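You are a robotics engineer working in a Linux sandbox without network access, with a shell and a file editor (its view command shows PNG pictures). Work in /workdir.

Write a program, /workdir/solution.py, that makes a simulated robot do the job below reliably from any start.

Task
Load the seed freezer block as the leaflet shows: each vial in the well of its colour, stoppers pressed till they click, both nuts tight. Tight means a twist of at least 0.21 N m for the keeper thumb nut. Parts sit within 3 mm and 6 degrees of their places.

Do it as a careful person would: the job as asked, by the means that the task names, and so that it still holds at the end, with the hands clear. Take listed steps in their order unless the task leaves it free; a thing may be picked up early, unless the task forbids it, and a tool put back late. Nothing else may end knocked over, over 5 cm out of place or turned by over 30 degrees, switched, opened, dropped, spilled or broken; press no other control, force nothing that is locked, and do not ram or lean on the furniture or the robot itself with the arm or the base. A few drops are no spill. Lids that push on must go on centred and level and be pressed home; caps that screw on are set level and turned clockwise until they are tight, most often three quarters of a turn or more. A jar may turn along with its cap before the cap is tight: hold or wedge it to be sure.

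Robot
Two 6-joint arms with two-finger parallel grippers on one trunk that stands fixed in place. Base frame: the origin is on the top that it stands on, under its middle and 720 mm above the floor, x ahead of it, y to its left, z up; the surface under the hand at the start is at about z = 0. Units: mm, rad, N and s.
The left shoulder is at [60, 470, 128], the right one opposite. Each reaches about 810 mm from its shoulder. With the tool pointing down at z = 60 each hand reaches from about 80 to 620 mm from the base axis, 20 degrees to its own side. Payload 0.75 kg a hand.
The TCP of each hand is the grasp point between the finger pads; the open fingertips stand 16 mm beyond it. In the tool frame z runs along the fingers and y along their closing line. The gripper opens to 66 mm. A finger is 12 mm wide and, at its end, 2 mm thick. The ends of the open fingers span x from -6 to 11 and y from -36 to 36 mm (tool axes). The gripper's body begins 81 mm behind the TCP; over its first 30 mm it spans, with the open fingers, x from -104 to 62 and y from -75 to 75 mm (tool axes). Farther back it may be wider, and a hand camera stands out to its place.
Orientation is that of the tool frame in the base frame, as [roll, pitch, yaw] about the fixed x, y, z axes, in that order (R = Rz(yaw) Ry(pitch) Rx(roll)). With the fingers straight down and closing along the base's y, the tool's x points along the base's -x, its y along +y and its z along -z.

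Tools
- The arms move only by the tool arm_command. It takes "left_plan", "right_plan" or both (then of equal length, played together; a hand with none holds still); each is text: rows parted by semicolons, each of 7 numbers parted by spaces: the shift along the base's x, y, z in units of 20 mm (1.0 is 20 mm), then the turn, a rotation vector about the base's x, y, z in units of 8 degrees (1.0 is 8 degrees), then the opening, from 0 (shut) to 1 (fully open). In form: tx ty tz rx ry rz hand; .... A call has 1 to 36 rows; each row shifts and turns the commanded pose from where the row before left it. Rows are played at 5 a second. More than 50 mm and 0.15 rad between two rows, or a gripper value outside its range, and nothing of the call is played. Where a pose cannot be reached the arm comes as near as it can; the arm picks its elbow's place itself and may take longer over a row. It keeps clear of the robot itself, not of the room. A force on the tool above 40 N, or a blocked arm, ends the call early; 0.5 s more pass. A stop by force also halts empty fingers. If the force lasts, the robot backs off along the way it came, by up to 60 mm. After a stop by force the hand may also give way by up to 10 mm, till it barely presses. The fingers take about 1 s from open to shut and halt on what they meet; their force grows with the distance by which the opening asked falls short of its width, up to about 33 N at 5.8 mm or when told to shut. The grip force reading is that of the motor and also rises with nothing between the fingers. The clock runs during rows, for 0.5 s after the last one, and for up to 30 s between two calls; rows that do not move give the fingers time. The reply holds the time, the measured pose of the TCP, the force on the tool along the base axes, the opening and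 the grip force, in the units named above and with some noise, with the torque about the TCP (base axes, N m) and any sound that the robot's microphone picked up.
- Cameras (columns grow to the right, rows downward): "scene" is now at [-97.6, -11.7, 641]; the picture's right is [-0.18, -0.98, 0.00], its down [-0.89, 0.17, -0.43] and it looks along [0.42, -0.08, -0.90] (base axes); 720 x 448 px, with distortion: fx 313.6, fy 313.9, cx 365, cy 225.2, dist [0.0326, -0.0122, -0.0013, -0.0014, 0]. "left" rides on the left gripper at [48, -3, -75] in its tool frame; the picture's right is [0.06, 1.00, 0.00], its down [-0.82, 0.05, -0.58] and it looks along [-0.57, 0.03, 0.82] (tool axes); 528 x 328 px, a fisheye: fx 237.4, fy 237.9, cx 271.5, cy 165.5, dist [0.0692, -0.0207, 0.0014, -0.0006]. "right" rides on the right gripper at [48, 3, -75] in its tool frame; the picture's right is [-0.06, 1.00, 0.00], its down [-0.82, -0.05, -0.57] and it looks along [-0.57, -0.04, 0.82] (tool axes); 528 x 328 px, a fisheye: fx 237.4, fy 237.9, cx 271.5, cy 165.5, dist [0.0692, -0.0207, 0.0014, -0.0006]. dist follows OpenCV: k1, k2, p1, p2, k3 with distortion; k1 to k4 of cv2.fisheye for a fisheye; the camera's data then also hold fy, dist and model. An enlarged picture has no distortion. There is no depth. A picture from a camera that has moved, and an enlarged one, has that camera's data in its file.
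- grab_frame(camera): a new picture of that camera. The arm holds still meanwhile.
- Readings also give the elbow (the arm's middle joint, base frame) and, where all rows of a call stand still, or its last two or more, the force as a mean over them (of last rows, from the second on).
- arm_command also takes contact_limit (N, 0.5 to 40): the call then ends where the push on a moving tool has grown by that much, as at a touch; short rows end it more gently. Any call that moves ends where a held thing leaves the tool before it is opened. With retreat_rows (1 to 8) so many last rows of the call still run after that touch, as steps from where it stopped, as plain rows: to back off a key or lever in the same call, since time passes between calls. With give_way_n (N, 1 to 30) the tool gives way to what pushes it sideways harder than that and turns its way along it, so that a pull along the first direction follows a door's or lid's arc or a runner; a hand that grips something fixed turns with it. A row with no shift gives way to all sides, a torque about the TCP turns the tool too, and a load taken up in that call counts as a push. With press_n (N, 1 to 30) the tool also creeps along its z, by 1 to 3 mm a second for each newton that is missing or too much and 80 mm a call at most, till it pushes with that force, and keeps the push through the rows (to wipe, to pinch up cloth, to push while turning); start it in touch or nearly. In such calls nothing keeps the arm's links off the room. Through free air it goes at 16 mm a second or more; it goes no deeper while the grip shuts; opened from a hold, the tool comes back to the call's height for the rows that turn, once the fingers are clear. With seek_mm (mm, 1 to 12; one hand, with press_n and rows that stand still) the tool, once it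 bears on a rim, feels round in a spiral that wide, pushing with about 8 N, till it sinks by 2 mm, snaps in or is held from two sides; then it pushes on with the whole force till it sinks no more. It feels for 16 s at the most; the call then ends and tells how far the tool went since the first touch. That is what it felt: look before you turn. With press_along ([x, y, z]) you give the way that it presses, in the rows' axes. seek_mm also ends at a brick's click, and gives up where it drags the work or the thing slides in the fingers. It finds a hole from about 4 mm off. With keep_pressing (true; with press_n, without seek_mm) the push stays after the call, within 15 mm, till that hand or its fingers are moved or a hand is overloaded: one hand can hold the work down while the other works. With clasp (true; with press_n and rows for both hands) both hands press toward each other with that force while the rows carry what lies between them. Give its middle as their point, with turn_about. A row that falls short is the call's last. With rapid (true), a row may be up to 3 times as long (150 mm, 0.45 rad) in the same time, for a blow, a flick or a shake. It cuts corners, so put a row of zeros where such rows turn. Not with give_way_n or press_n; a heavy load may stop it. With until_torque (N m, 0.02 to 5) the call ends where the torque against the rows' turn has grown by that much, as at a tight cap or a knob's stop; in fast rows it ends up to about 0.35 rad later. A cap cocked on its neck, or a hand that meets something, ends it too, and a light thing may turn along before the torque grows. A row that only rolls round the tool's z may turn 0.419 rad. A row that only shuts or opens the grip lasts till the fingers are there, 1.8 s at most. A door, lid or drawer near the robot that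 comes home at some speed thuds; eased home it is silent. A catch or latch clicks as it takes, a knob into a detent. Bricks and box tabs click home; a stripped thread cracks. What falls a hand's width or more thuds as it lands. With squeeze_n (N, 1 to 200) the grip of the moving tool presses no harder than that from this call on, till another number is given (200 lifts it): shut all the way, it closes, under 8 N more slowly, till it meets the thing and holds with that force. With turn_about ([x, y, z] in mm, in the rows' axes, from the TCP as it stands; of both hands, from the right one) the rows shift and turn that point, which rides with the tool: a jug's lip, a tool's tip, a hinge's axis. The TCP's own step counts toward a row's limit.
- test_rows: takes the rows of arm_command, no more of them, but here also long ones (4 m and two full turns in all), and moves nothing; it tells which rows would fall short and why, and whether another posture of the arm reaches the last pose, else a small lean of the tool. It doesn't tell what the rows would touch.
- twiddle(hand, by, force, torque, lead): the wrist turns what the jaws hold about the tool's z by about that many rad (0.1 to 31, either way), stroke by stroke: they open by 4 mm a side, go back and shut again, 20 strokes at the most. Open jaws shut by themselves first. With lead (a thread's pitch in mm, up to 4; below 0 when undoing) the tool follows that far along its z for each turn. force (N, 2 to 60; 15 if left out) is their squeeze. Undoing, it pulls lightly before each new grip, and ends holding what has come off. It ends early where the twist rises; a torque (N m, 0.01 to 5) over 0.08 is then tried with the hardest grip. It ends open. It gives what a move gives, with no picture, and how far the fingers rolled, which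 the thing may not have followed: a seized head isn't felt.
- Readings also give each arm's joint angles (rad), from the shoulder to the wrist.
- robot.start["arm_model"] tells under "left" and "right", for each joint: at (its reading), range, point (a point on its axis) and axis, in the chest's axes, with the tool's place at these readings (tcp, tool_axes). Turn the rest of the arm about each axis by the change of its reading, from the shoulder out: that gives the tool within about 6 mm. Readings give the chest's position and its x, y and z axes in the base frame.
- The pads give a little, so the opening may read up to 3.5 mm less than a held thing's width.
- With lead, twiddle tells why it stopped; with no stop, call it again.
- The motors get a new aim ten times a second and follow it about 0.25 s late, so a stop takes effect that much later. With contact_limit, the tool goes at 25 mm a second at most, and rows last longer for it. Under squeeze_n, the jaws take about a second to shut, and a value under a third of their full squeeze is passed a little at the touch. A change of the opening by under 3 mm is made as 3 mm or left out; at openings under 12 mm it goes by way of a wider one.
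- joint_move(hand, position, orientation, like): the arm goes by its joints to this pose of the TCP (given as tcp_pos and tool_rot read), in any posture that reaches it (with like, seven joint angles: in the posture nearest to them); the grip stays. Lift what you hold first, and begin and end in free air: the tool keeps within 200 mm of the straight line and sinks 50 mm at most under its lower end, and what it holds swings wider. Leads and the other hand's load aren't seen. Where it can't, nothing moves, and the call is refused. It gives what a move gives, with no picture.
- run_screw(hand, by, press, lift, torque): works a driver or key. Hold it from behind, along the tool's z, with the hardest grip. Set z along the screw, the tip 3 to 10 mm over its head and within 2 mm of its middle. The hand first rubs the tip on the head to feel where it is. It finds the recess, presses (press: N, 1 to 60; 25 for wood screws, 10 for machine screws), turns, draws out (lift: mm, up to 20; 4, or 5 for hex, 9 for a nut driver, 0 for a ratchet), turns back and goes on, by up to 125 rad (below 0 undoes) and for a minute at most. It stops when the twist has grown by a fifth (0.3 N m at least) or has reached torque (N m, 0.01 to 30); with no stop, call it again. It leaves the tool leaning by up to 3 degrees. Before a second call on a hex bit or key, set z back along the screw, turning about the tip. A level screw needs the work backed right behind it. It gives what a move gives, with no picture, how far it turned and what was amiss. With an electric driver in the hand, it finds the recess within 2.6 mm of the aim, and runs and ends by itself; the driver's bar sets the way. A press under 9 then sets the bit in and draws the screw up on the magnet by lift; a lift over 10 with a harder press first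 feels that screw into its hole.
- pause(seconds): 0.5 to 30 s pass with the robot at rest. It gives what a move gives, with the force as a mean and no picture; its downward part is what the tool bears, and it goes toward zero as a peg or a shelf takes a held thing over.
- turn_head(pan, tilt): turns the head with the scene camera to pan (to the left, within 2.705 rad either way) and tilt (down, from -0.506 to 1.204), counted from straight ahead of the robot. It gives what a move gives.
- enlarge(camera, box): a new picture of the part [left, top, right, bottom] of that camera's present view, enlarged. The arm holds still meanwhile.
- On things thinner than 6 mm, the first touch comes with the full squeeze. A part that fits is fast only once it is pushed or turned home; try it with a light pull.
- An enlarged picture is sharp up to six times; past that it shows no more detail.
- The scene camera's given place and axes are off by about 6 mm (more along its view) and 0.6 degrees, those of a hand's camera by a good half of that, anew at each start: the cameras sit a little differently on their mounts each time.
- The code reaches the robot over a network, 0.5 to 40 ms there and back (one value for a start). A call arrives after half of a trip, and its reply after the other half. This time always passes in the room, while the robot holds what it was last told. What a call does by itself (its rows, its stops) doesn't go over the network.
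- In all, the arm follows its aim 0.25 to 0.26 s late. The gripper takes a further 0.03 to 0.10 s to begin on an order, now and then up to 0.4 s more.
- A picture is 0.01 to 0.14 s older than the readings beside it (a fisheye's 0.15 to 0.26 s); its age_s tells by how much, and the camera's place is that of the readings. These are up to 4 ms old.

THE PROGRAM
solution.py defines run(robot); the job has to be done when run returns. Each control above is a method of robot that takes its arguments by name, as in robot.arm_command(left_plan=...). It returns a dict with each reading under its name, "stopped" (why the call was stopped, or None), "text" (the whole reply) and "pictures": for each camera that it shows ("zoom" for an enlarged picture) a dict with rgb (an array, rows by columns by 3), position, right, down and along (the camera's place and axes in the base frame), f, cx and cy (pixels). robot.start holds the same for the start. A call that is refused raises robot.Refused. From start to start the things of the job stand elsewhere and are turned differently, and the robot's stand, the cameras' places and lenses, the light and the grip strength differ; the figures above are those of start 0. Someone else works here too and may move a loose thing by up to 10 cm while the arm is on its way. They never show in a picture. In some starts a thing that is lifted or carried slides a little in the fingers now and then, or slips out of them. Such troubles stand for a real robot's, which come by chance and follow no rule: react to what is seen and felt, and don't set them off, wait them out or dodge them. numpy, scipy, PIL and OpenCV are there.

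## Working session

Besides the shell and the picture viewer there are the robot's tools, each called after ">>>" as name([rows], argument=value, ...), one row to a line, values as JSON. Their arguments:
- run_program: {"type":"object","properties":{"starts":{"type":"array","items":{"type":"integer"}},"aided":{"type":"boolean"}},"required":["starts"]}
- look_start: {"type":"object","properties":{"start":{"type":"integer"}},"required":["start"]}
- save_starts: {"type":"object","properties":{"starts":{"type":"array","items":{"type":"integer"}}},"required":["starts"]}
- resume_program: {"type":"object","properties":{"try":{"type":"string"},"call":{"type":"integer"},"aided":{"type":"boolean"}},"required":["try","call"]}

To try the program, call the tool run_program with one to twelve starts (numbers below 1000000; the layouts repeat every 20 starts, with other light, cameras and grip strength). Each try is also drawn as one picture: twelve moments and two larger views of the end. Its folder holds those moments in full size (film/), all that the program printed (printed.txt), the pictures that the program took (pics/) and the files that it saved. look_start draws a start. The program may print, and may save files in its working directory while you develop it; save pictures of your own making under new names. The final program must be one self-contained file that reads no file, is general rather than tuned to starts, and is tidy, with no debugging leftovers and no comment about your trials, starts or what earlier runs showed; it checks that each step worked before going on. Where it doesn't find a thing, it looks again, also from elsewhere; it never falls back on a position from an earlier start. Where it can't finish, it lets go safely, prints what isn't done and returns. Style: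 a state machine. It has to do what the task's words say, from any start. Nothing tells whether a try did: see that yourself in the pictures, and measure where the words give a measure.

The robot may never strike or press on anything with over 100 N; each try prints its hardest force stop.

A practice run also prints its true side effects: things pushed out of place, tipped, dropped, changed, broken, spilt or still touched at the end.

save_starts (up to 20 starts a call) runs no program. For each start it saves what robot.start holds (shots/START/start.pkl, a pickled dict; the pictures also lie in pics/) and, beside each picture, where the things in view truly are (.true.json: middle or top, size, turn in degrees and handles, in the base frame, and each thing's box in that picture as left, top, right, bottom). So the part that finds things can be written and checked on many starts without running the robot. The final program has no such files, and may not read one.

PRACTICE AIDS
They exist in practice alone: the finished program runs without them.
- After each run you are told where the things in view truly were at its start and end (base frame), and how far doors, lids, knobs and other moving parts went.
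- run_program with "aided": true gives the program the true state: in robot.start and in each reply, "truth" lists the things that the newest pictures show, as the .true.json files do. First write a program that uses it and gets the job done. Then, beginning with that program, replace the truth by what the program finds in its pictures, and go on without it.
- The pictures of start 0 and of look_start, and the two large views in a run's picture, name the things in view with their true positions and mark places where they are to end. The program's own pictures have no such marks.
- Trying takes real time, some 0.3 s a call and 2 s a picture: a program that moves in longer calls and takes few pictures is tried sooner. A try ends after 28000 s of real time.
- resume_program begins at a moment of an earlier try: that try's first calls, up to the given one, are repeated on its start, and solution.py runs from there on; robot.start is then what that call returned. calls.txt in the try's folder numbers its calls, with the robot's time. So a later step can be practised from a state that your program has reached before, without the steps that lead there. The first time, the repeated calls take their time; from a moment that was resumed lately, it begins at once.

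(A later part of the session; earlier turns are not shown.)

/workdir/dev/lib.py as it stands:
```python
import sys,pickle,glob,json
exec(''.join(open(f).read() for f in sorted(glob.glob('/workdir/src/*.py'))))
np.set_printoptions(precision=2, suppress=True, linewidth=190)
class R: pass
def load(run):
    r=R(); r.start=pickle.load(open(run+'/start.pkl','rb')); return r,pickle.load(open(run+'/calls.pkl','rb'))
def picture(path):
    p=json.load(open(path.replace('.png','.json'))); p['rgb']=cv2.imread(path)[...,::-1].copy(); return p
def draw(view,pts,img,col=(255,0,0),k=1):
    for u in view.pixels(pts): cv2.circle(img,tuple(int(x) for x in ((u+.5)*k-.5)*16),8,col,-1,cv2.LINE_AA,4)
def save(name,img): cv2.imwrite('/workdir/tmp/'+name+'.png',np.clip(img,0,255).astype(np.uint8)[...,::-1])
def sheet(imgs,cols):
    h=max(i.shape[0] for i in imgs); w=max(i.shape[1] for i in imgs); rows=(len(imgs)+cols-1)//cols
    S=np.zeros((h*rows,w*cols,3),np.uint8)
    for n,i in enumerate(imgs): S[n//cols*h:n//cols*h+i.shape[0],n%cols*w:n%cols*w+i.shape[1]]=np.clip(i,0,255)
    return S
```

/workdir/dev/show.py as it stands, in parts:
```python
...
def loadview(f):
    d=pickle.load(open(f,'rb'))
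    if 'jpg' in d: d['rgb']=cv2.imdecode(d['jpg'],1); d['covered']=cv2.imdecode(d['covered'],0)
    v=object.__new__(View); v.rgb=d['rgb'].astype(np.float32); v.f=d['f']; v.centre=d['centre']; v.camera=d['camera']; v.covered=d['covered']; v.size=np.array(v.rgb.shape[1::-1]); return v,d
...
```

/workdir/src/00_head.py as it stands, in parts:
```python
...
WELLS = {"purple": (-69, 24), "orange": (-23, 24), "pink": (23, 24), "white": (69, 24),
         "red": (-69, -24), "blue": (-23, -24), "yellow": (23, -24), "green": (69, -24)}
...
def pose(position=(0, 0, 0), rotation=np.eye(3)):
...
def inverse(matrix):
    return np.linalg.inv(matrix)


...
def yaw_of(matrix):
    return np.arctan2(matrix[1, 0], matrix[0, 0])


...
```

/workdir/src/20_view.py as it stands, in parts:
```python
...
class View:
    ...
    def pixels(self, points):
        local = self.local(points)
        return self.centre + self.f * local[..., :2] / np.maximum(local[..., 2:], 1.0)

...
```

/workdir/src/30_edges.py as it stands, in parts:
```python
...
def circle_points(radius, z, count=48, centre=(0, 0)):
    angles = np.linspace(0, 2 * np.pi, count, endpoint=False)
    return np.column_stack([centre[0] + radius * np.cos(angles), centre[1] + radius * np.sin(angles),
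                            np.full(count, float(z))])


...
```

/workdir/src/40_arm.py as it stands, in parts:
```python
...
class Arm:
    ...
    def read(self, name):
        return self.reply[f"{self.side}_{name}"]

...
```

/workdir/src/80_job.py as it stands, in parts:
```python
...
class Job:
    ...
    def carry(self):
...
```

>>> run_program(starts=[1,3], aided=true)

```text
start 1: the program ran to its end; ended at 113 s after 63 calls; force stops 0; side effects: freezer vial purple is still touched; picture: runs/026_start1/film.png
truly, at the start (base frame, mm): seed freezer block middle [292.0, 41.0, 50.0], turned -79.0 degrees; seed vial middle [66.0, 309.0, 31.0], turned 163.0 degrees; seed vial middle [466.0, 238.0, 31.0], turned 131.0 degrees; seed vial middle [383.0, 329.0, 31.0], turned 84.0 degrees; seed vial middle [433.0, 141.0, 31.0], turned -2.0 degrees; seed vial middle [143.0, 160.0, 31.0], turned -109.0 degrees; seed vial middle [445.0, 187.0, 31.0], turned 68.0 degrees; seed vial middle [264.0, 487.0, 31.0], turned 171.0 degrees; silica gel cartridge middle [429.0, 66.0, 36.0], turned -144.0 degrees; keeper plate middle [431.0, -99.0, 12.0], turned 89.0 degrees; stopper middle [118.0, 72.0, 10.0], turned -9.0 degrees; stopper middle [289.0, -370.0, 10.0], turned 23.0 degrees; stopper middle [23.0, -311.0, 10.0], turned -18.0 degrees; stopper middle [289.0, -204.0, 10.0], turned -128.0 degrees; stopper middle [292.0, -307.0, 10.0], turned -174.0 degrees; stopper middle [129.0, -205.0, 10.0], turned 106.0 degrees
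truly, at the end (base frame, mm): seed freezer block middle [292.0, 41.0, 50.0], turned -79.0 degrees; seed vial middle [66.0, 309.0, 31.0], turned 163.0 degrees; seed vial middle [466.0, 238.0, 31.0], turned 131.0 degrees; seed vial middle [383.0, 329.0, 31.0], turned 84.0 degrees; seed vial middle [433.0, 141.0, 31.0], turned -2.0 degrees; seed vial middle [142.0, 161.0, 160.0], turned -109.0 degrees; seed vial middle [445.0, 187.0, 31.0], turned 68.0 degrees; seed vial middle [264.0, 487.0, 31.0], turned 171.0 degrees; silica gel cartridge middle [429.0, 66.0, 36.0], turned -144.0 degrees; keeper plate middle [431.0, -99.0, 12.0], turned 89.0 degrees; stopper middle [118.0, 72.0, 10.0], turned -9.0 degrees; stopper middle [289.0, -370.0, 10.0], turned 23.0 degrees; stopper middle [23.0, -311.0, 10.0], turned -18.0 degrees; stopper middle [289.0, -204.0, 10.0], turned -128.0 degrees; stopper middle [292.0, -307.0, 10.0], turned -174.0 degrees; stopper middle [129.0, -205.0, 10.0], turned 106.0 degrees
While fitting the purple vial: the right hand has no room
Not done: the purple vial, the orange vial, the pink vial, the cartridge, the red vial, the blue vial, the yellow vial, the green vial, the purple vial's stopper, the orange vial's stopper, the pink vial's stopper, the red vial's stopper, the blue vial's stopper, the yellow vial's stopper, the green vial's stopper, the keeper plate, the first nut, the second nut

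start 3: the program ran to its end; ended at 277 s after 204 calls; force stops 0; side effects: freezer gel is still touched; picture: runs/026_start3/film.png
truly, at the start (base frame, mm): seed freezer block middle [352.0, -22.0, 50.0], turned -90.0 degrees; seed vial middle [467.0, 6.0, 31.0], turned -61.0 degrees; seed vial middle [215.0, 108.0, 31.0], turned 15.0 degrees; seed vial middle [452.0, 54.0, 31.0], turned 159.0 degrees; seed vial middle [480.0, 313.0, 31.0], turned -131.0 degrees; seed vial middle [533.0, 92.0, 31.0], turned -122.0 degrees; seed vial middle [342.0, 412.0, 31.0], turned -45.0 degrees; seed vial middle [463.0, 103.0, 31.0], turned -162.0 degrees; silica gel cartridge middle [401.0, 142.0, 36.0], turned -140.0 degrees; keeper plate middle [453.0, -438.0, 12.0], turned -153.0 degrees; stopper middle [97.0, -317.0, 10.0], turned 45.0 degrees; stopper middle [154.0, -210.0, 10.0], turned 169.0 degrees; stopper middle [476.0, -104.0, 10.0], turned -88.0 degrees; stopper middle [325.0, -311.0, 10.0], turned -85.0 degrees; stopper middle [203.0, -328.0, 10.0], turned -179.0 degrees; stopper middle [250.0, -131.0, 10.0], turned -111.0 degrees
truly, at the end (base frame, mm): seed freezer block middle [352.0, -22.0, 50.0], turned -90.0 degrees; seed vial middle [467.0, 6.0, 31.0], turned -61.0 degrees; seed vial middle [215.0, 108.0, 31.0], turned 15.0 degrees; seed vial middle [452.0, 54.0, 31.0], turned 159.0 degrees; seed vial middle [480.0, 313.0, 31.0], turned -131.0 degrees; seed vial middle [376.0, 47.0, 41.0], turned -135.0 degrees; seed vial middle [376.0, 1.0, 41.0], turned 130.0 degrees; seed vial middle [376.0, -46.0, 41.0], turned -176.0 degrees; silica gel cartridge middle [399.0, 140.0, 157.0], turned -140.0 degrees; keeper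 plate middle [453.0, -438.0, 12.0], turned -153.0 degrees; stopper middle [97.0, -317.0, 10.0], turned 45.0 degrees; stopper middle [154.0, -210.0, 10.0], turned 169.0 degrees; stopper middle [476.0, -104.0, 10.0], turned -88.0 degrees; stopper middle [325.0, -311.0, 10.0], turned -85.0 degrees; stopper middle [203.0, -328.0, 10.0], turned -179.0 degrees; stopper middle [250.0, -131.0, 10.0], turned -111.0 degrees
While fitting the cartridge: the cartridge isn't seen in the hand
Not done: the cartridge, the red vial, the blue vial, the yellow vial, the green vial, the purple vial's stopper, the orange vial's stopper, the pink vial's stopper, the red vial's stopper, the blue vial's stopper, the yellow vial's stopper, the green vial's stopper, the keeper plate, the first nut, the second nut
```

```bash
cd /workdir; cut -c1-260 runs/026_start1/dbg.txt | tail -22; cut -c1-230 runs/026_start3/dbg.txt
```

```text
[34]   block right 40 [ 5.29 -0.5  -4.24 -0.16 -0.83 -0.03] 0.96 323
[36]   block right 40 [ 1.35 -0.53 -1.96 -0.43  0.13 -0.34] 0.99 380
[38]   block right 40 [ 0.23 -1.05 -1.81  0.06  0.33  0.1 ] 1.00 384
[40]   block right 15 [ 2.27  2.59  0.5   0.03 -0.01 -0.36] 1.00 373
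[42]   block right 15 [-0.22 -1.53 -0.37 -0.19  0.46  0.22] 1.00 384
[44]   block right 15 [-0.49 -0.01 -0.08 -0.3   0.45  0.1 ] 0.98 378
[46]   block right 15 [-0.19 -0.24 -0.49 -0.19  0.21  0.17] 1.00 359
[48]   block right 15 [ 0.04 -0.07 -0.33 -0.14  0.12  0.16] 1.00 359
[49]   scan 0 -> 11 purple vial[145. 161.] d999 e2; pink vial[267. 489.] d999 e3; red vial[ 68. 310.] d999 e2; stopper[ 132. -204.] d999 e3; nut[172. 257.] d999; stopper[ 203. -134.] d999 e102; stopper[  26. -310.] d999 e3; stopper[120.  73.] d999 e3; stopper[
[49] == choose the purple vial t=90 cpu 11 real 71
[49]   plan right 50.8 tilt -0.62 [145.   161.2   30.94] 
[49] == approach the purple vial t=90 cpu 12 real 72
[51]   scan 11 -> 12 nut[172. 259.] d1; stopper[121.  74.] d1 e4; stopper[145. 166.] d96 e98 
[51] == grasp the purple vial t=101 cpu 12 real 78
[53]   find vial off [-0.49  0.19 -4.02 -0.  ] at [144.52 161.39  -4.09] 1.00 74 truth (array([143., 160.,  31.]), -109.0, 0) 
[59]   settled [ 0.16 -0.42 -0.81] q [1.37 0.9  1.04 0.32 0.65 2.61]
[60]   find vial off [0.1  0.2  1.11 0.  ] at [144.62 161.59  -2.98] 0.98 86 truth (array([143., 160.,  31.]), -109.0, 0) 
[63]   load vial chg [-0.92  0.35  4.69  0.71  0.36  0.  ] grip pt [ 5.57 -0.09  1.55] lean 0.8 z 130.0 1.00 65 w 22.4
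[63] == carry the purple vial t=113 cpu 12 real 87
[63] TROUBLE the right hand has no room
[63] == recover the purple vial t=113 cpu 12 real 87
[63] == give_up the purple vial t=113 cpu 12 real 87
[0] == get_ready the purple vial t=0 cpu 0 real 0
[13]   scan 0 -> 18 purple vial[530.  94.] d999 e4; orange vial[338. 414.] d999 e4; pink vial[460. 104.] d999 e3; red vial[464.   8.] d999 e3; blue vial[212. 110.] d999 e4; yellow vial[449.  56.] d999 e3; green vial[477. 316.] d99
[13] == calibrate the purple vial t=10 cpu 4 real 15
[15]   block left 40 [10.53 11.66 -3.7   1.64  0.02 -0.31] 0.92 324
[17]   block left 40 [-0.04  0.42  0.48  0.24  0.04  0.05] 0.96 315
[19]   block left 40 [ 1.03 -2.28 -0.12  0.08  0.48  0.43] 0.96 344
[21]   block left 15 [-1.88 -1.09 -0.33  0.76 -0.04  0.15] 1.00 363
[23]   block left 15 [-0.45  0.44 -0.51  0.17 -0.1   0.1 ] 0.98 355
[25]   block left 15 [ 0.28 -0.32 -0.07 -0.18 -0.12  0.05] 0.98 375
[27]   block left 15 [ 0.58  0.47 -0.04  0.51 -0.29  0.09] 1.00 380
[29]   block left 15 [ 0.13 -0.1   0.24  0.31 -0.15  0.06] 1.00 378
[33]   block right 40 [ 2.41 -7.91 -0.2  -3.61  1.17 -4.  ] 0.98 322
[35]   block right 40 [-3.21 -0.75  2.71 -1.79  1.68 -0.05] 0.99 361
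[37]   block right 40 [-0.62 -0.19  0.09 -0.64  0.44 -0.05] 1.00 368
[39]   block right 15 [ 0.54 -0.94 -0.23 -0.18 -0.74 -0.06] 0.98 317
[41]   block right 15 [ 0.34  1.9  -0.36 -0.27  0.16 -0.41] 1.00 384
[43]   block right 15 [-0.58  1.05 -0.18 -0.51 -0.28  0.12] 0.98 364
[45]   block right 15 [-0.43  0.28  0.1  -0.21  0.05  0.07] 0.97 360
[47]   block right 15 [-0.02 -1.21 -0.2  -0.76 -0.26  0.01] 1.00 247
[48]   scan 0 -> 18 purple vial[532.  93.] d999 e1; orange vial[338. 411.] d999 e4; pink vial[462. 103.] d999 e1; red vial[467.   6.] d999 e0; blue vial[214. 106.] d999 e2; yellow vial[452.  54.] d999 e0; green vial[477. 314.] d99
[48] == choose the purple vial t=88 cpu 10 real 67
[48]   plan left 2.2 tilt -0.30 [531.86  92.6   31.01] 
[48] == approach the purple vial t=88 cpu 11 real 67
[50]   scan 18 -> 17 pink vial[461. 102.] d1 e2; red vial[466.   5.] d1 e1; yellow vial[451.  53.] d1 e2; cartridge[528.  93.] d137 e136 GONE purple vial[532.  93.] cartridge[399. 142.]
[50] == choose the purple vial t=97 cpu 11 real 71
[50] == search the purple vial t=97 cpu 11 real 71
[62]   scan 17 -> 18 purple vial[532.  93.] d999 e1; orange vial[338. 411.] d0 e4; pink vial[462. 103.] d1 e1; red vial[467.   6.] d1 e0; blue vial[214. 106.] d0 e2; yellow vial[452.  54.] d1 e0; green vial[477. 314.] d0 e3; plate
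[62] == choose the purple vial t=104 cpu 14 real 85
[62]   plan left 2.2 tilt -0.30 [531.85  92.58  31.01] 
[62] == approach the purple vial t=104 cpu 14 real 85
[64]   scan 18 -> 17 pink vial[465. 102.] d3 e2; red vial[466.   5.] d1 e1; yellow vial[450.  53.] d1 e2; cartridge[535.  90.] d145 e143 GONE purple vial[532.  93.] cartridge[399. 142.]
[64] == choose the purple vial t=114 cpu 14 real 90
[64] == search the purple vial t=114 cpu 14 real 90
[76]   scan 17 -> 18 purple vial[532.  93.] d999 e1; orange vial[338. 411.] d0 e4; pink vial[462. 103.] d3 e1; red vial[467.   6.] d1 e0; blue vial[214. 106.] d0 e2; yellow vial[452.  54.] d1 e0; green vial[477. 314.] d0 e3; plate
[76] == choose the purple vial t=121 cpu 17 real 104
[76]   plan left 2.2 tilt -0.30 [531.86  92.6   31.  ] 
[76] == approach the purple vial t=121 cpu 17 real 104
[78]   scan 18 -> 17 pink vial[465. 102.] d3 e3; red vial[466.   5.] d1 e1; yellow vial[451.  53.] d1 e2; cartridge[537.  86.] d149 e147 GONE purple vial[532.  93.] cartridge[399. 142.]
[78] == choose the purple vial t=130 cpu 17 real 109
[78] == search the purple vial t=130 cpu 17 real 109
[90]   scan 17 -> 18 purple vial[532.  93.] d999 e1; orange vial[338. 411.] d0 e4; pink vial[462. 103.] d3 e1; red vial[467.   6.] d1 e0; blue vial[214. 106.] d0 e2; yellow vial[452.  54.] d1 e0; green vial[477. 314.] d0 e3; plate
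[90] == choose the purple vial t=137 cpu 20 real 123
[90]   plan left 2.2 tilt -0.30 [531.86  92.59  31.  ] 
[90] == approach the purple vial t=137 cpu 21 real 123
[92]   scan 18 -> 17 pink vial[465. 102.] d3 e3; red vial[466.   5.] d1 e1; yellow vial[450.  53.] d1 e2; cartridge[532.  90.] d142 e141 GONE purple vial[532.  93.] cartridge[399. 142.]
[92] == choose the purple vial t=147 cpu 21 real 128
[92] == search the purple vial t=147 cpu 21 real 128
[104]   scan 17 -> 18 purple vial[532.  93.] d999 e1; orange vial[338. 411.] d0 e4; pink vial[462. 103.] d3 e1; red vial[467.   6.] d1 e0; blue vial[214. 106.] d0 e2; yellow vial[452.  54.] d1 e0; green vial[477. 314.] d0 e3; plat
[104] == choose the purple vial t=154 cpu 24 real 142
[104]   plan left 2.2 tilt -0.30 [531.85  92.59  31.  ] 
[104] == approach the purple vial t=154 cpu 24 real 142
[106]   scan 18 -> 18 pink vial[461. 102.] d1 e2; red vial[466.   5.] d1 e1; yellow vial[450.  53.] d1 e2 
[106] == grasp the purple vial t=163 cpu 24 real 147
[108]   find vial off [-0.38 -0.46  0.46  0.  ] at [531.47  92.13   0.46] 0.88 91 truth (array([533.,  92.,  31.]), -122.0, 0) 
[109]   settled [-0.77  0.57  0.39] q [-0.65  0.96  0.82 -0.1   1.07 -2.69]
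[110]   find vial off [-2.73  2.17 -2.14  0.  ] at [528.74  94.29  -1.68] 0.60 62 truth (array([533.,  92.,  31.]), -122.0, 0) 
[115]   settled [ 0.59 -0.63  2.14] q [-0.65  0.95  0.84 -0.11  1.05 -2.68]
[116]   find vial off [ 2.83 -1.86 -1.9   0.  ] at [531.58  92.43  -3.58] 0.90 89 truth (array([533.,  92.,  31.]), -122.0, 0) 
[118]   settled [ 0.15 -0.63  0.86] q [-0.65  0.97  0.81 -0.11  1.07 -2.68]
[119]   find vial off [-0.16  0.18  0.06  0.  ] at [531.42  92.61  -3.52] 0.92 95 truth (array([533.,  92.,  31.]), -122.0, 0) 
[122]   load vial chg [ 0.3  -0.06  5.01 -0.01  0.11 -0.  ] grip pt [ 2.94 -0.19  1.28] lean 0.5 z 128.9 0.94 61 w 22.4
[122] == carry the purple vial t=178 cpu 24 real 159
[124]   load vial chg [-0.07 -0.01 -1.12 -0.17  0.13 -0.  ] grip pt [ 2.52 -0.29  2.33] lean 0.5 z 125.1 0.91 60 w 22.4
[124] == insert the purple vial t=181 cpu 24 real 162
[126]   block left 4 [ 0.35  0.6   0.04  0.17 -0.24  0.06] 1.00 255
[127]   load vial chg [ 0.07 -0.01  1.04  0.1  -0.14  0.  ] grip pt [ 2.88 -0.21  1.35] lean 0.6 z 49.4 0.92 61 w 22.4
[130]   settled [-0.44  0.2  -1.29] q [-0.9   0.66  1.25 -0.11  0.94 -2.68]
[131]   push -0.5 4 miss [-0.19  0.39 -2.52] load [375.14  46.13  20.29] F [0.7, -3.5, 5.5] tq -0.02 q6 -2.68 
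[132]   load vial chg [-0.29  0.24 -5.41 -0.22  0.21  0.  ] grip pt [ 0.89 -0.3   6.4 ] lean 0.2 z 14.9 0.79 56 w 22.4
[133]   push -1.5 3 miss [ 0.13  0.56 -3.08] load [375.3   46.43   5.72] F [4.1, -2.5, 10.2] tq 0.05 q6 -2.68 
[133] == release the purple vial t=189 cpu 25 real 171
[135] == check the purple vial t=193 cpu 25 real 173
[136]   find vial off [-0.71  0.09  1.46  0.  ] at [375.43  46.26  11.46] 0.97 102 truth (array([376.,  47.,  41.]), -135.0, 0) 
[136] == choose the orange vial t=193 cpu 25 real 174
[136]   plan left 0.8 tilt 0.15 [337.73 411.22  31.01] 
[136] == approach the orange vial t=193 cpu 25 real 174
[139]   scan 17 -> 17 orange vial[340. 411.] d2 e2 
[139] == grasp the orange vial t=199 cpu 25 real 178
[141]   find vial off [ 0.57 -0.15  2.18  0.  ] at [340.19 411.14   2.21] 0.95 107 truth (array([342., 412.,  31.]), -45.0, 0) 
[145]   settled [ 0.85  0.44 -0.32] q [-0.28  0.21  1.99  0.13  1.04 -2.55]
[146]   find vial off [ 0.26  0.35 -0.28  0.  ] at [340.45 411.48   1.93] 0.97 111 truth (array([342., 412.,  31.]), -45.0, 0) 
[149]   load vial chg [ 0.6   0.29  0.28 -0.26  0.3  -0.  ] grip pt [ 2.06 -0.25  6.04] lean 0.6 z 125.0 1.00 65 w 22.4
[149] == carry the orange vial t=209 cpu 25 real 186
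[152]   load vial chg [-0.05  0.05 -0.    0.11  0.11 -0.  ] grip pt [ 2.11 -0.26  6.04] lean 0.5 z 128.5 1.00 64 w 22.4
[152] == insert the orange vial t=218 cpu 25 real 194
[154]   block left 4 [-0.48 -0.99  0.14 -0.01  0.06  0.02] 1.00 203
[155]   load vial chg [-0.01  0.04 -0.07  0.   -0.02  0.  ] grip pt [ 2.08 -0.25  6.11] lean 1.0 z 33.8 0.98 64 w 22.4
[158]   settled [-0.18  0.32  1.  ] q [-0.99  0.9   0.78  0.01  1.3   0.07]
[159]   push -0.5 5 miss [-0.04  0.85  7.16] load [374.74   0.66  30.32] F [6.4, -8.5, 12.3] tq 0.03 q6 0.07 
[160]   push -2.5 4 miss [ 0.63 -1.11  7.48] load [376.    -1.8   28.63] F [3.9, -5.0, 12.7] tq -0.00 q6 0.07 
[161]   load vial chg [-0.81  0.89 -4.    1.13  1.05 -0.01] grip pt [ 2.69 -0.24 10.08] lean 2.6 z 24.6 0.65 45 w 22.4
[162]   push -1.5 6 miss [ 0.7  -0.71  3.05] load [375.68  -1.19  12.2 ] F [-10.0, 14.0, -1.5] tq -0.00 q6 0.07 
[163]   push -3.5 2 miss [ 0.18  0.37 -2.21] load [374.76   0.57   6.96] F [-7.8, 12.7, -0.3] tq -0.03 q6 0.06 
[163] == release the orange vial t=230 cpu 25 real 206
[165] == check the orange vial t=233 cpu 25 real 208
[166]   find vial off [-0.24 -0.15  1.48 -0.  ] at [374.49   0.26  11.48] 0.97 110 truth (array([376.,   1.,  41.]), 130.0, 0) 
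[166] == choose the pink vial t=233 cpu 25 real 208
[166]   plan left 2.0 tilt 0.42 [461.18 102.43  30.98] 
[166] == approach the pink vial t=233 cpu 25 real 209
[169]   scan 16 -> 16 pink vial[462. 102.] d1 e2; red vial[466.   4.] d1 e2; yellow vial[450.  52.] d1 e2; cartridge[399. 141.] d1 e2 
[169] == grasp the pink vial t=237 cpu 26 real 212
[171]   find vial off [-0.01  0.78  1.59 -0.  ] at [461.52 102.45   1.7 ] 0.92 105 truth (array([463., 103.,  31.]), -162.0, 0) 
[172]   settled [ 0.47 -0.21  0.66] q [-0.68  0.71  1.29 -0.25  0.77  0.66]
[173]   find vial off [ 0.32 -0.34 -0.44  0.  ] at [461.84 102.11   1.25] 0.93 106 truth (array([463., 103.,  31.]), -162.0, 0) 
[176]   load vial chg [-0.09 -0.15  0.2   0.29 -0.42  0.  ] grip pt [ 2.62 -0.28  6.52] lean 0.6 z 117.9 0.99 69 w 22.4
[176] == carry the pink vial t=245 cpu 26 real 219
[178]   load vial chg [ 0.    0.03 -0.01  0.02  0.01 -0.  ] grip pt [ 2.62 -0.26  6.53] lean 0.3 z 129.7 1.00 70 w 22.4
[178] == insert the pink vial t=248 cpu 26 real 221
[180]   block left 4 [-0.09 -0.21  0.16  0.14  0.08 -0.04] 1.00 210
[181]   load vial chg [ 0.02 -0.14 -0.1  -0.04  0.05  0.  ] grip pt [ 2.56 -0.25  6.66] lean 0.2 z 46.9 0.96 67 w 22.4
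[186]   settled [ 0.63 -1.35  0.17] q [-0.97  0.88  0.88 -0.2   0.99  0.54]
[187]   push -0.5 5 miss [ 0.25 -1.15  6.43] load [375.18 -47.52  29.62] F [5.7, -6.0, 14.4] tq 0.02 q6 0.55 
[188]   push -2.5 4 miss [-0.59 -0.08 -3.29] load [374.28 -45.97  17.89] F [3.1, -6.4, 5.4] tq -0.00 q6 0.55 
[189]   load vial chg [-0.22  0.61  0.04  0.88  0.32 -0.  ] grip pt [ 2.46 -0.25  6.67] lean 1.1 z 17.9 0.89 63 w 22.4
[190]   push -1.5 3 miss [ 0.43 -1.05  1.76] load [374.99 -46.91  10.94] F [8.3, -10.9, 12.8] tq 0.05 q6 0.56 
[190] == release the pink vial t=260 cpu 26 real 234
[192] == check the pink vial t=264 cpu 26 real 236
[193]   find vial off [ 0.51 -0.27  1.25  0.  ] at [374.46 -46.42  11.25] 0.97 111 truth (array([376., -46.,  41.]), -176.0, 0) 
[193] == choose the cartridge t=264 cpu 26 real 237
[193]   plan left 3.3 tilt 0.52 [398.8  141.35  36.8 ] 
[193] == approach the cartridge t=264 cpu 26 real 237
[196]   scan 15 -> 15 yellow vial[452.  53.] d1 e1; cartridge[399. 141.] d1 e2 
[196] == grasp the cartridge t=268 cpu 26 real 240
[198]   find cartridge off [-0.37 -0.87  0.25  0.  ] at [399.05 140.5    0.4 ] 1.00 130 truth (array([401., 142.,  36.]), -140.0, 0) 
[200]   settled [-0.09  0.19 -0.72] q [-0.78  0.43  1.76  0.01  0.41  0.03]
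[201]   find cartridge off [ 0.98  0.68  0.29 -0.  ] at [400.03 141.19   0.69] 0.95 124 truth (array([401., 142.,  36.]), -140.0, 0) 
[204]   load cartridge chg [-0.62  1.03  2.53 -0.07 -0.41  0.  ] grip pt [1.59 3.09 2.15] lean 0.4 z 124.7 0.22 22 w 22.7
[204] TROUBLE the cartridge isn't seen in the hand
[204] == recover the cartridge t=277 cpu 27 real 248
[204] == give_up the cartridge t=277 cpu 27 real 248
```

```bash
cd /workdir && R=runs/026_start3; python3 dev/show.py 400 4 $R/v_0050_scan.pkl $R/v_0108* $R/v_0110* $R/v_0116* $R/v_0122* $R/v_0132* $R/v_0161* $R/v_0201* $R/v_0204* runs/026_start1/v_005[13]* runs/026_start1/v_0063*; grep "scan 0" runs/026_start1/dbg.txt
```

```text
[13]   scan 0 -> 18 purple vial[146. 160.] d999 e3; orange vial[450. 187.] d999 e5; pink vial[267. 487.] d999 e3; red vial[ 68. 308.] d999 e3; blue vial[470. 239.] d999 e4; yellow vial[387. 330.] d999 e4; green vial[437. 142.] d999 e4; plate[436. -99.] d999 e5; cartridge[433.  66.] d999 e4; stopper[  27. -312.] d999 e4; stopper[ 133. -206.] d999 e4; nut[172. 256.] d999; nut[397. 212.] d999; stopper[121.  72.] d999 e3; stopper[ 204. -136.] d999 e102; stopper[ 293. -205.] d999 e4; stopper[ 293. -371.] d999 e4; stopper[ 297. -308.] d999 e5 
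[49]   scan 0 -> 11 purple vial[145. 161.] d999 e2; pink vial[267. 489.] d999 e3; red vial[ 68. 310.] d999 e2; stopper[ 132. -204.] d999 e3; nut[172. 257.] d999; stopper[ 203. -134.] d999 e102; stopper[  26. -310.] d999 e3; stopper[120.  73.] d999 e3; stopper[ 292. -369.] d999 e3; stopper[ 292. -204.] d999 e3; stopper[ 296. -307.] d999 e4 
```

View /workdir/tmp/a.png

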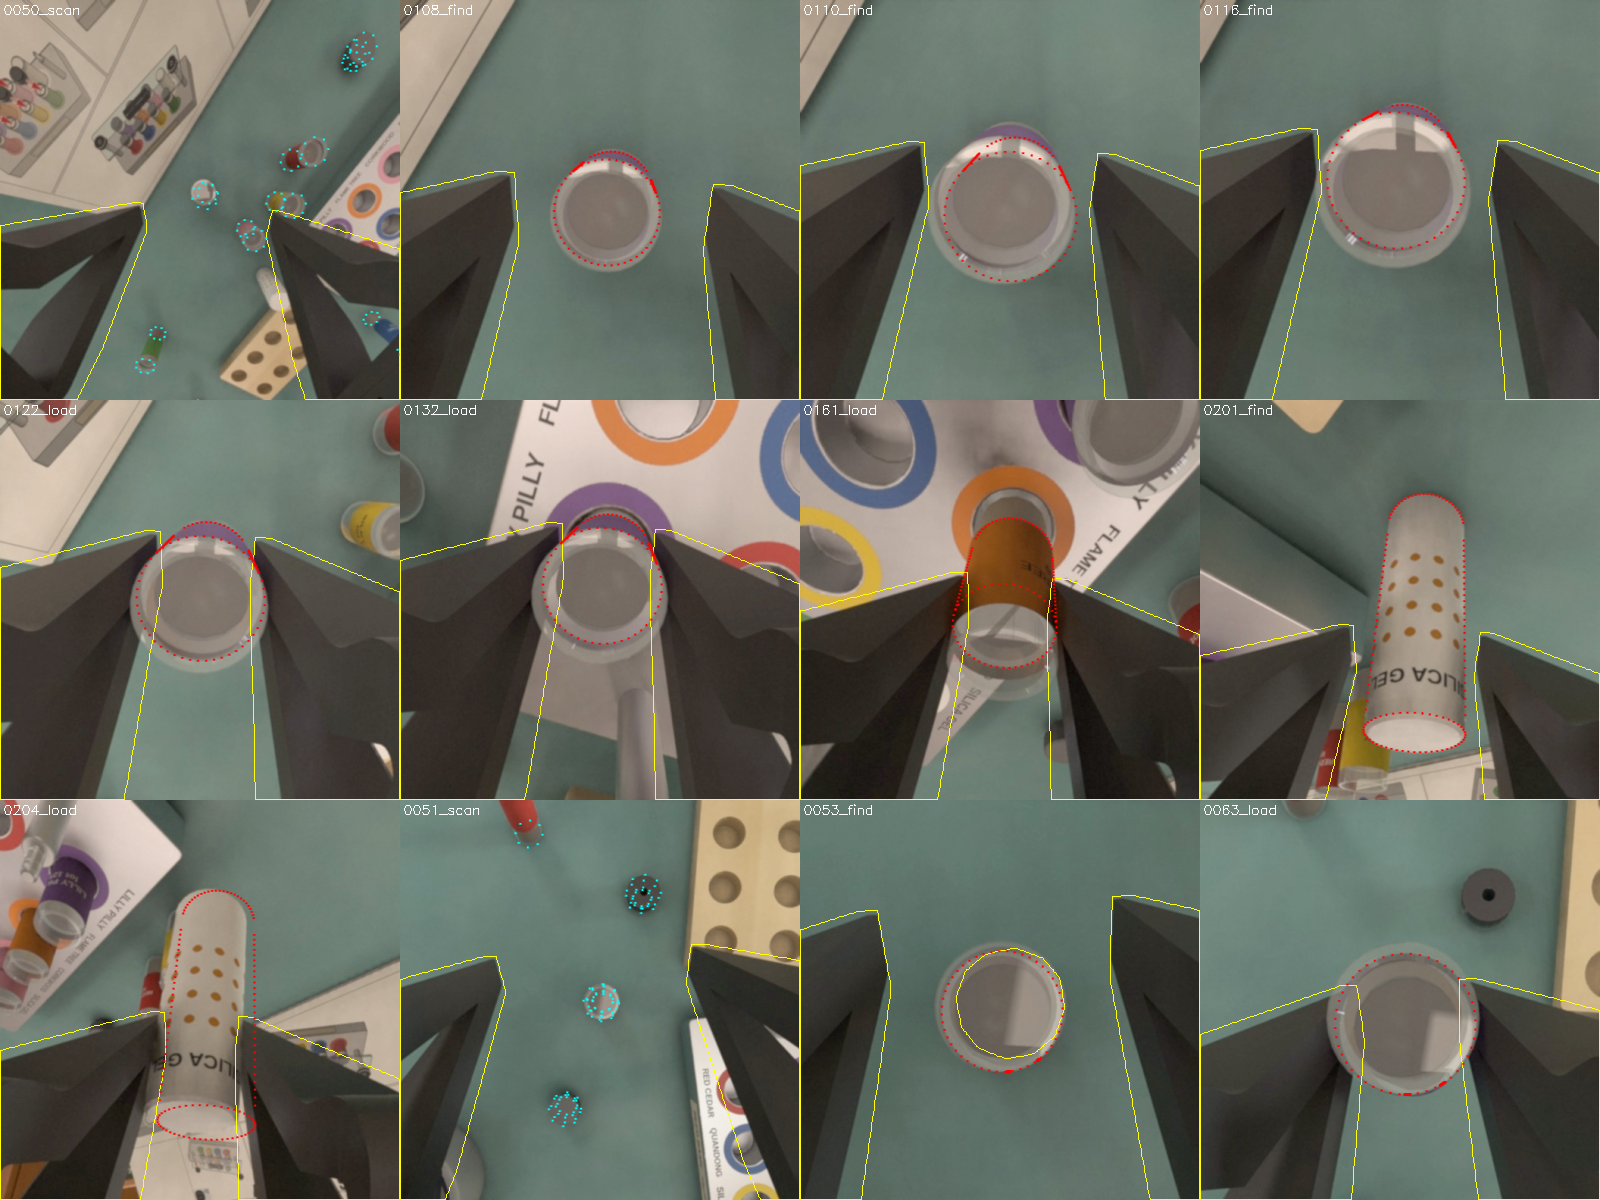

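```bash
cd /workdir && cat > dev/t10.py <<'E'
exec(open('/workdir/dev/show.py').read().split("if __name__")[0])
R='/workdir/runs/026_start3/'
ims=[]
for b,l,c in ((154,155,'orange'),(180,181,'pink'),(126,127,'purple')):
    vb,db=loadview(R+'v_%04d_block.pkl'%b); v,d=loadview(R+'v_%04d_load.pkl'%l)
    W=db['fit']@pose((*WELLS[c],30)); ctr=v.pixels(carry(W,(0,0,8))); k=3; r=90
    M=np.array([[k,0,k*(r-ctr[0])+1],[0,k,k*(r-ctr[1])+1]]); im=cv2.warpAffine((255*(d['rgb']/255.)**.7).astype(np.uint8),M,(2*r*k,2*r*k),flags=cv2.INTER_CUBIC)
    for P,col in ((carry(W,circle_points(13,0,60)),(0,255,0)),(carry(W,circle_points(19.5,0,60)),(0,255,255)),(carry(d['fit'],circle_points(12,0,60)),(255,0,0)),(carry(d['fit'],circle_points(12,18,60)),(255,0,0)),(carry(d['fit'],circle_points(12,62,60)),(255,0,0))):
        for u in v.pixels(P)@M[:,:2].T+M[:,2]: cv2.circle(im,tuple(int(x) for x in u),1,col,-1)
    ims.append(im); print(v.size,v.f,(inverse(W)@d['fit'])[:3,3])
save('a',sheet(ims,3))
for n in (13,49):
    v,d=loadview('/workdir/runs/026_start1/v_%04d_scan.pkl'%n); print({k:(P[:2,3],np.degrees(yaw_of(P))) for k,P in d['world'][0].items()})
E
python3 dev/t10.py
```

```text
[528 528] 523.1 [ 1.98 -1.08  3.59]
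[528 528] 495.8 [-0.5   0.36 16.7 ]
[528 528] 586.0 [-1.69 -1.02 19.55]
{'block': (array([295.24,  40.39]), np.float64(-78.50827719195685)), 'rack': (array([262.79, 282.44]), np.float64(90.30115420392323)), 'leaflet': (array([522.04,  56.31]), np.float64(-2.408064695248631))}
{'block': (array([294.5 ,  41.77]), np.float64(-78.57775257438612)), 'rack': (array([262.26, 292.64]), np.float64(90.24834483515936)), 'leaflet': (array([236.97, 111.16]), np.float64(11.459057639068698))}
```

View /workdir/tmp/a.png

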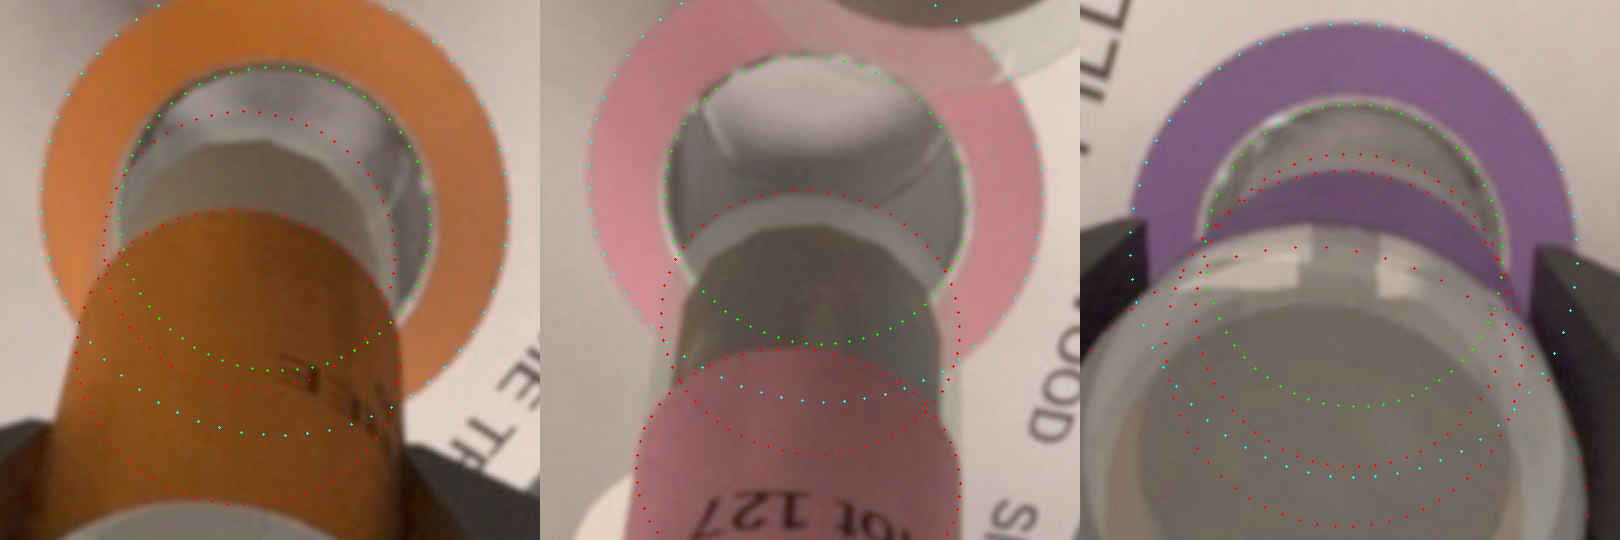

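```bash
cd /workdir && cat build.sh && wc -l src/*.py dev/*.py
```

```text
#!/bin/bash
# usage: build.sh [experiment.py [checkpoint.pkl]]
cd /workdir; cat src/*.py > solution.py
if [ -n "$1" ]; then cat dev/hooks.py "$1" >> solution.py; fi
if [ -n "$2" ]; then python3 -c "
import zlib,base64,sys
print('_STATE=%r'%base64.b64encode(zlib.compress(open('$2','rb').read())).decode())" >> solution.py; fi
python3 -m py_compile solution.py
   181 src/00_head.py
    72 src/10_kin.py
    86 src/20_view.py
    26 src/25_head.py
   217 src/30_edges.py
   173 src/40_arm.py
    54 src/45_calib.py
   125 src/50_world.py
   220 src/55_scan.py
   255 src/60_plan.py
   130 src/70_hand.py
   348 src/80_job.py
    22 dev/an1.py
    15 dev/an2.py
    33 dev/an3.py
    33 dev/an3b.py
    18 dev/an4.py
     8 dev/an5.py
     7 dev/an6.py
    41 dev/base0.py
    27 dev/cam0.py
    25 dev/e1.py
    25 dev/e10.py
     8 dev/e11.py
    11 dev/e2.py
    21 dev/e3.py
    30 dev/e4.py
    42 dev/e5.py
    16 dev/e6.py
    33 dev/e7.py
    32 dev/e8.py
    17 dev/e9.py
    43 dev/hooks.py
    75 dev/hooks_old.py
    10 dev/kin0.py
    16 dev/lib.py
    54 dev/ring0.py
    10 dev/s1.py
    17 dev/show.py
     8 dev/sv.py
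     7 dev/t1.py
    13 dev/t10.py
    33 dev/t2.py
    21 dev/t3.py
     7 dev/t4.py
    34 dev/t5.py
    17 dev/t6.py
    10 dev/t7.py
    25 dev/t8.py
    11 dev/t9.py
    84 dev/trace.py
  2846 total
```

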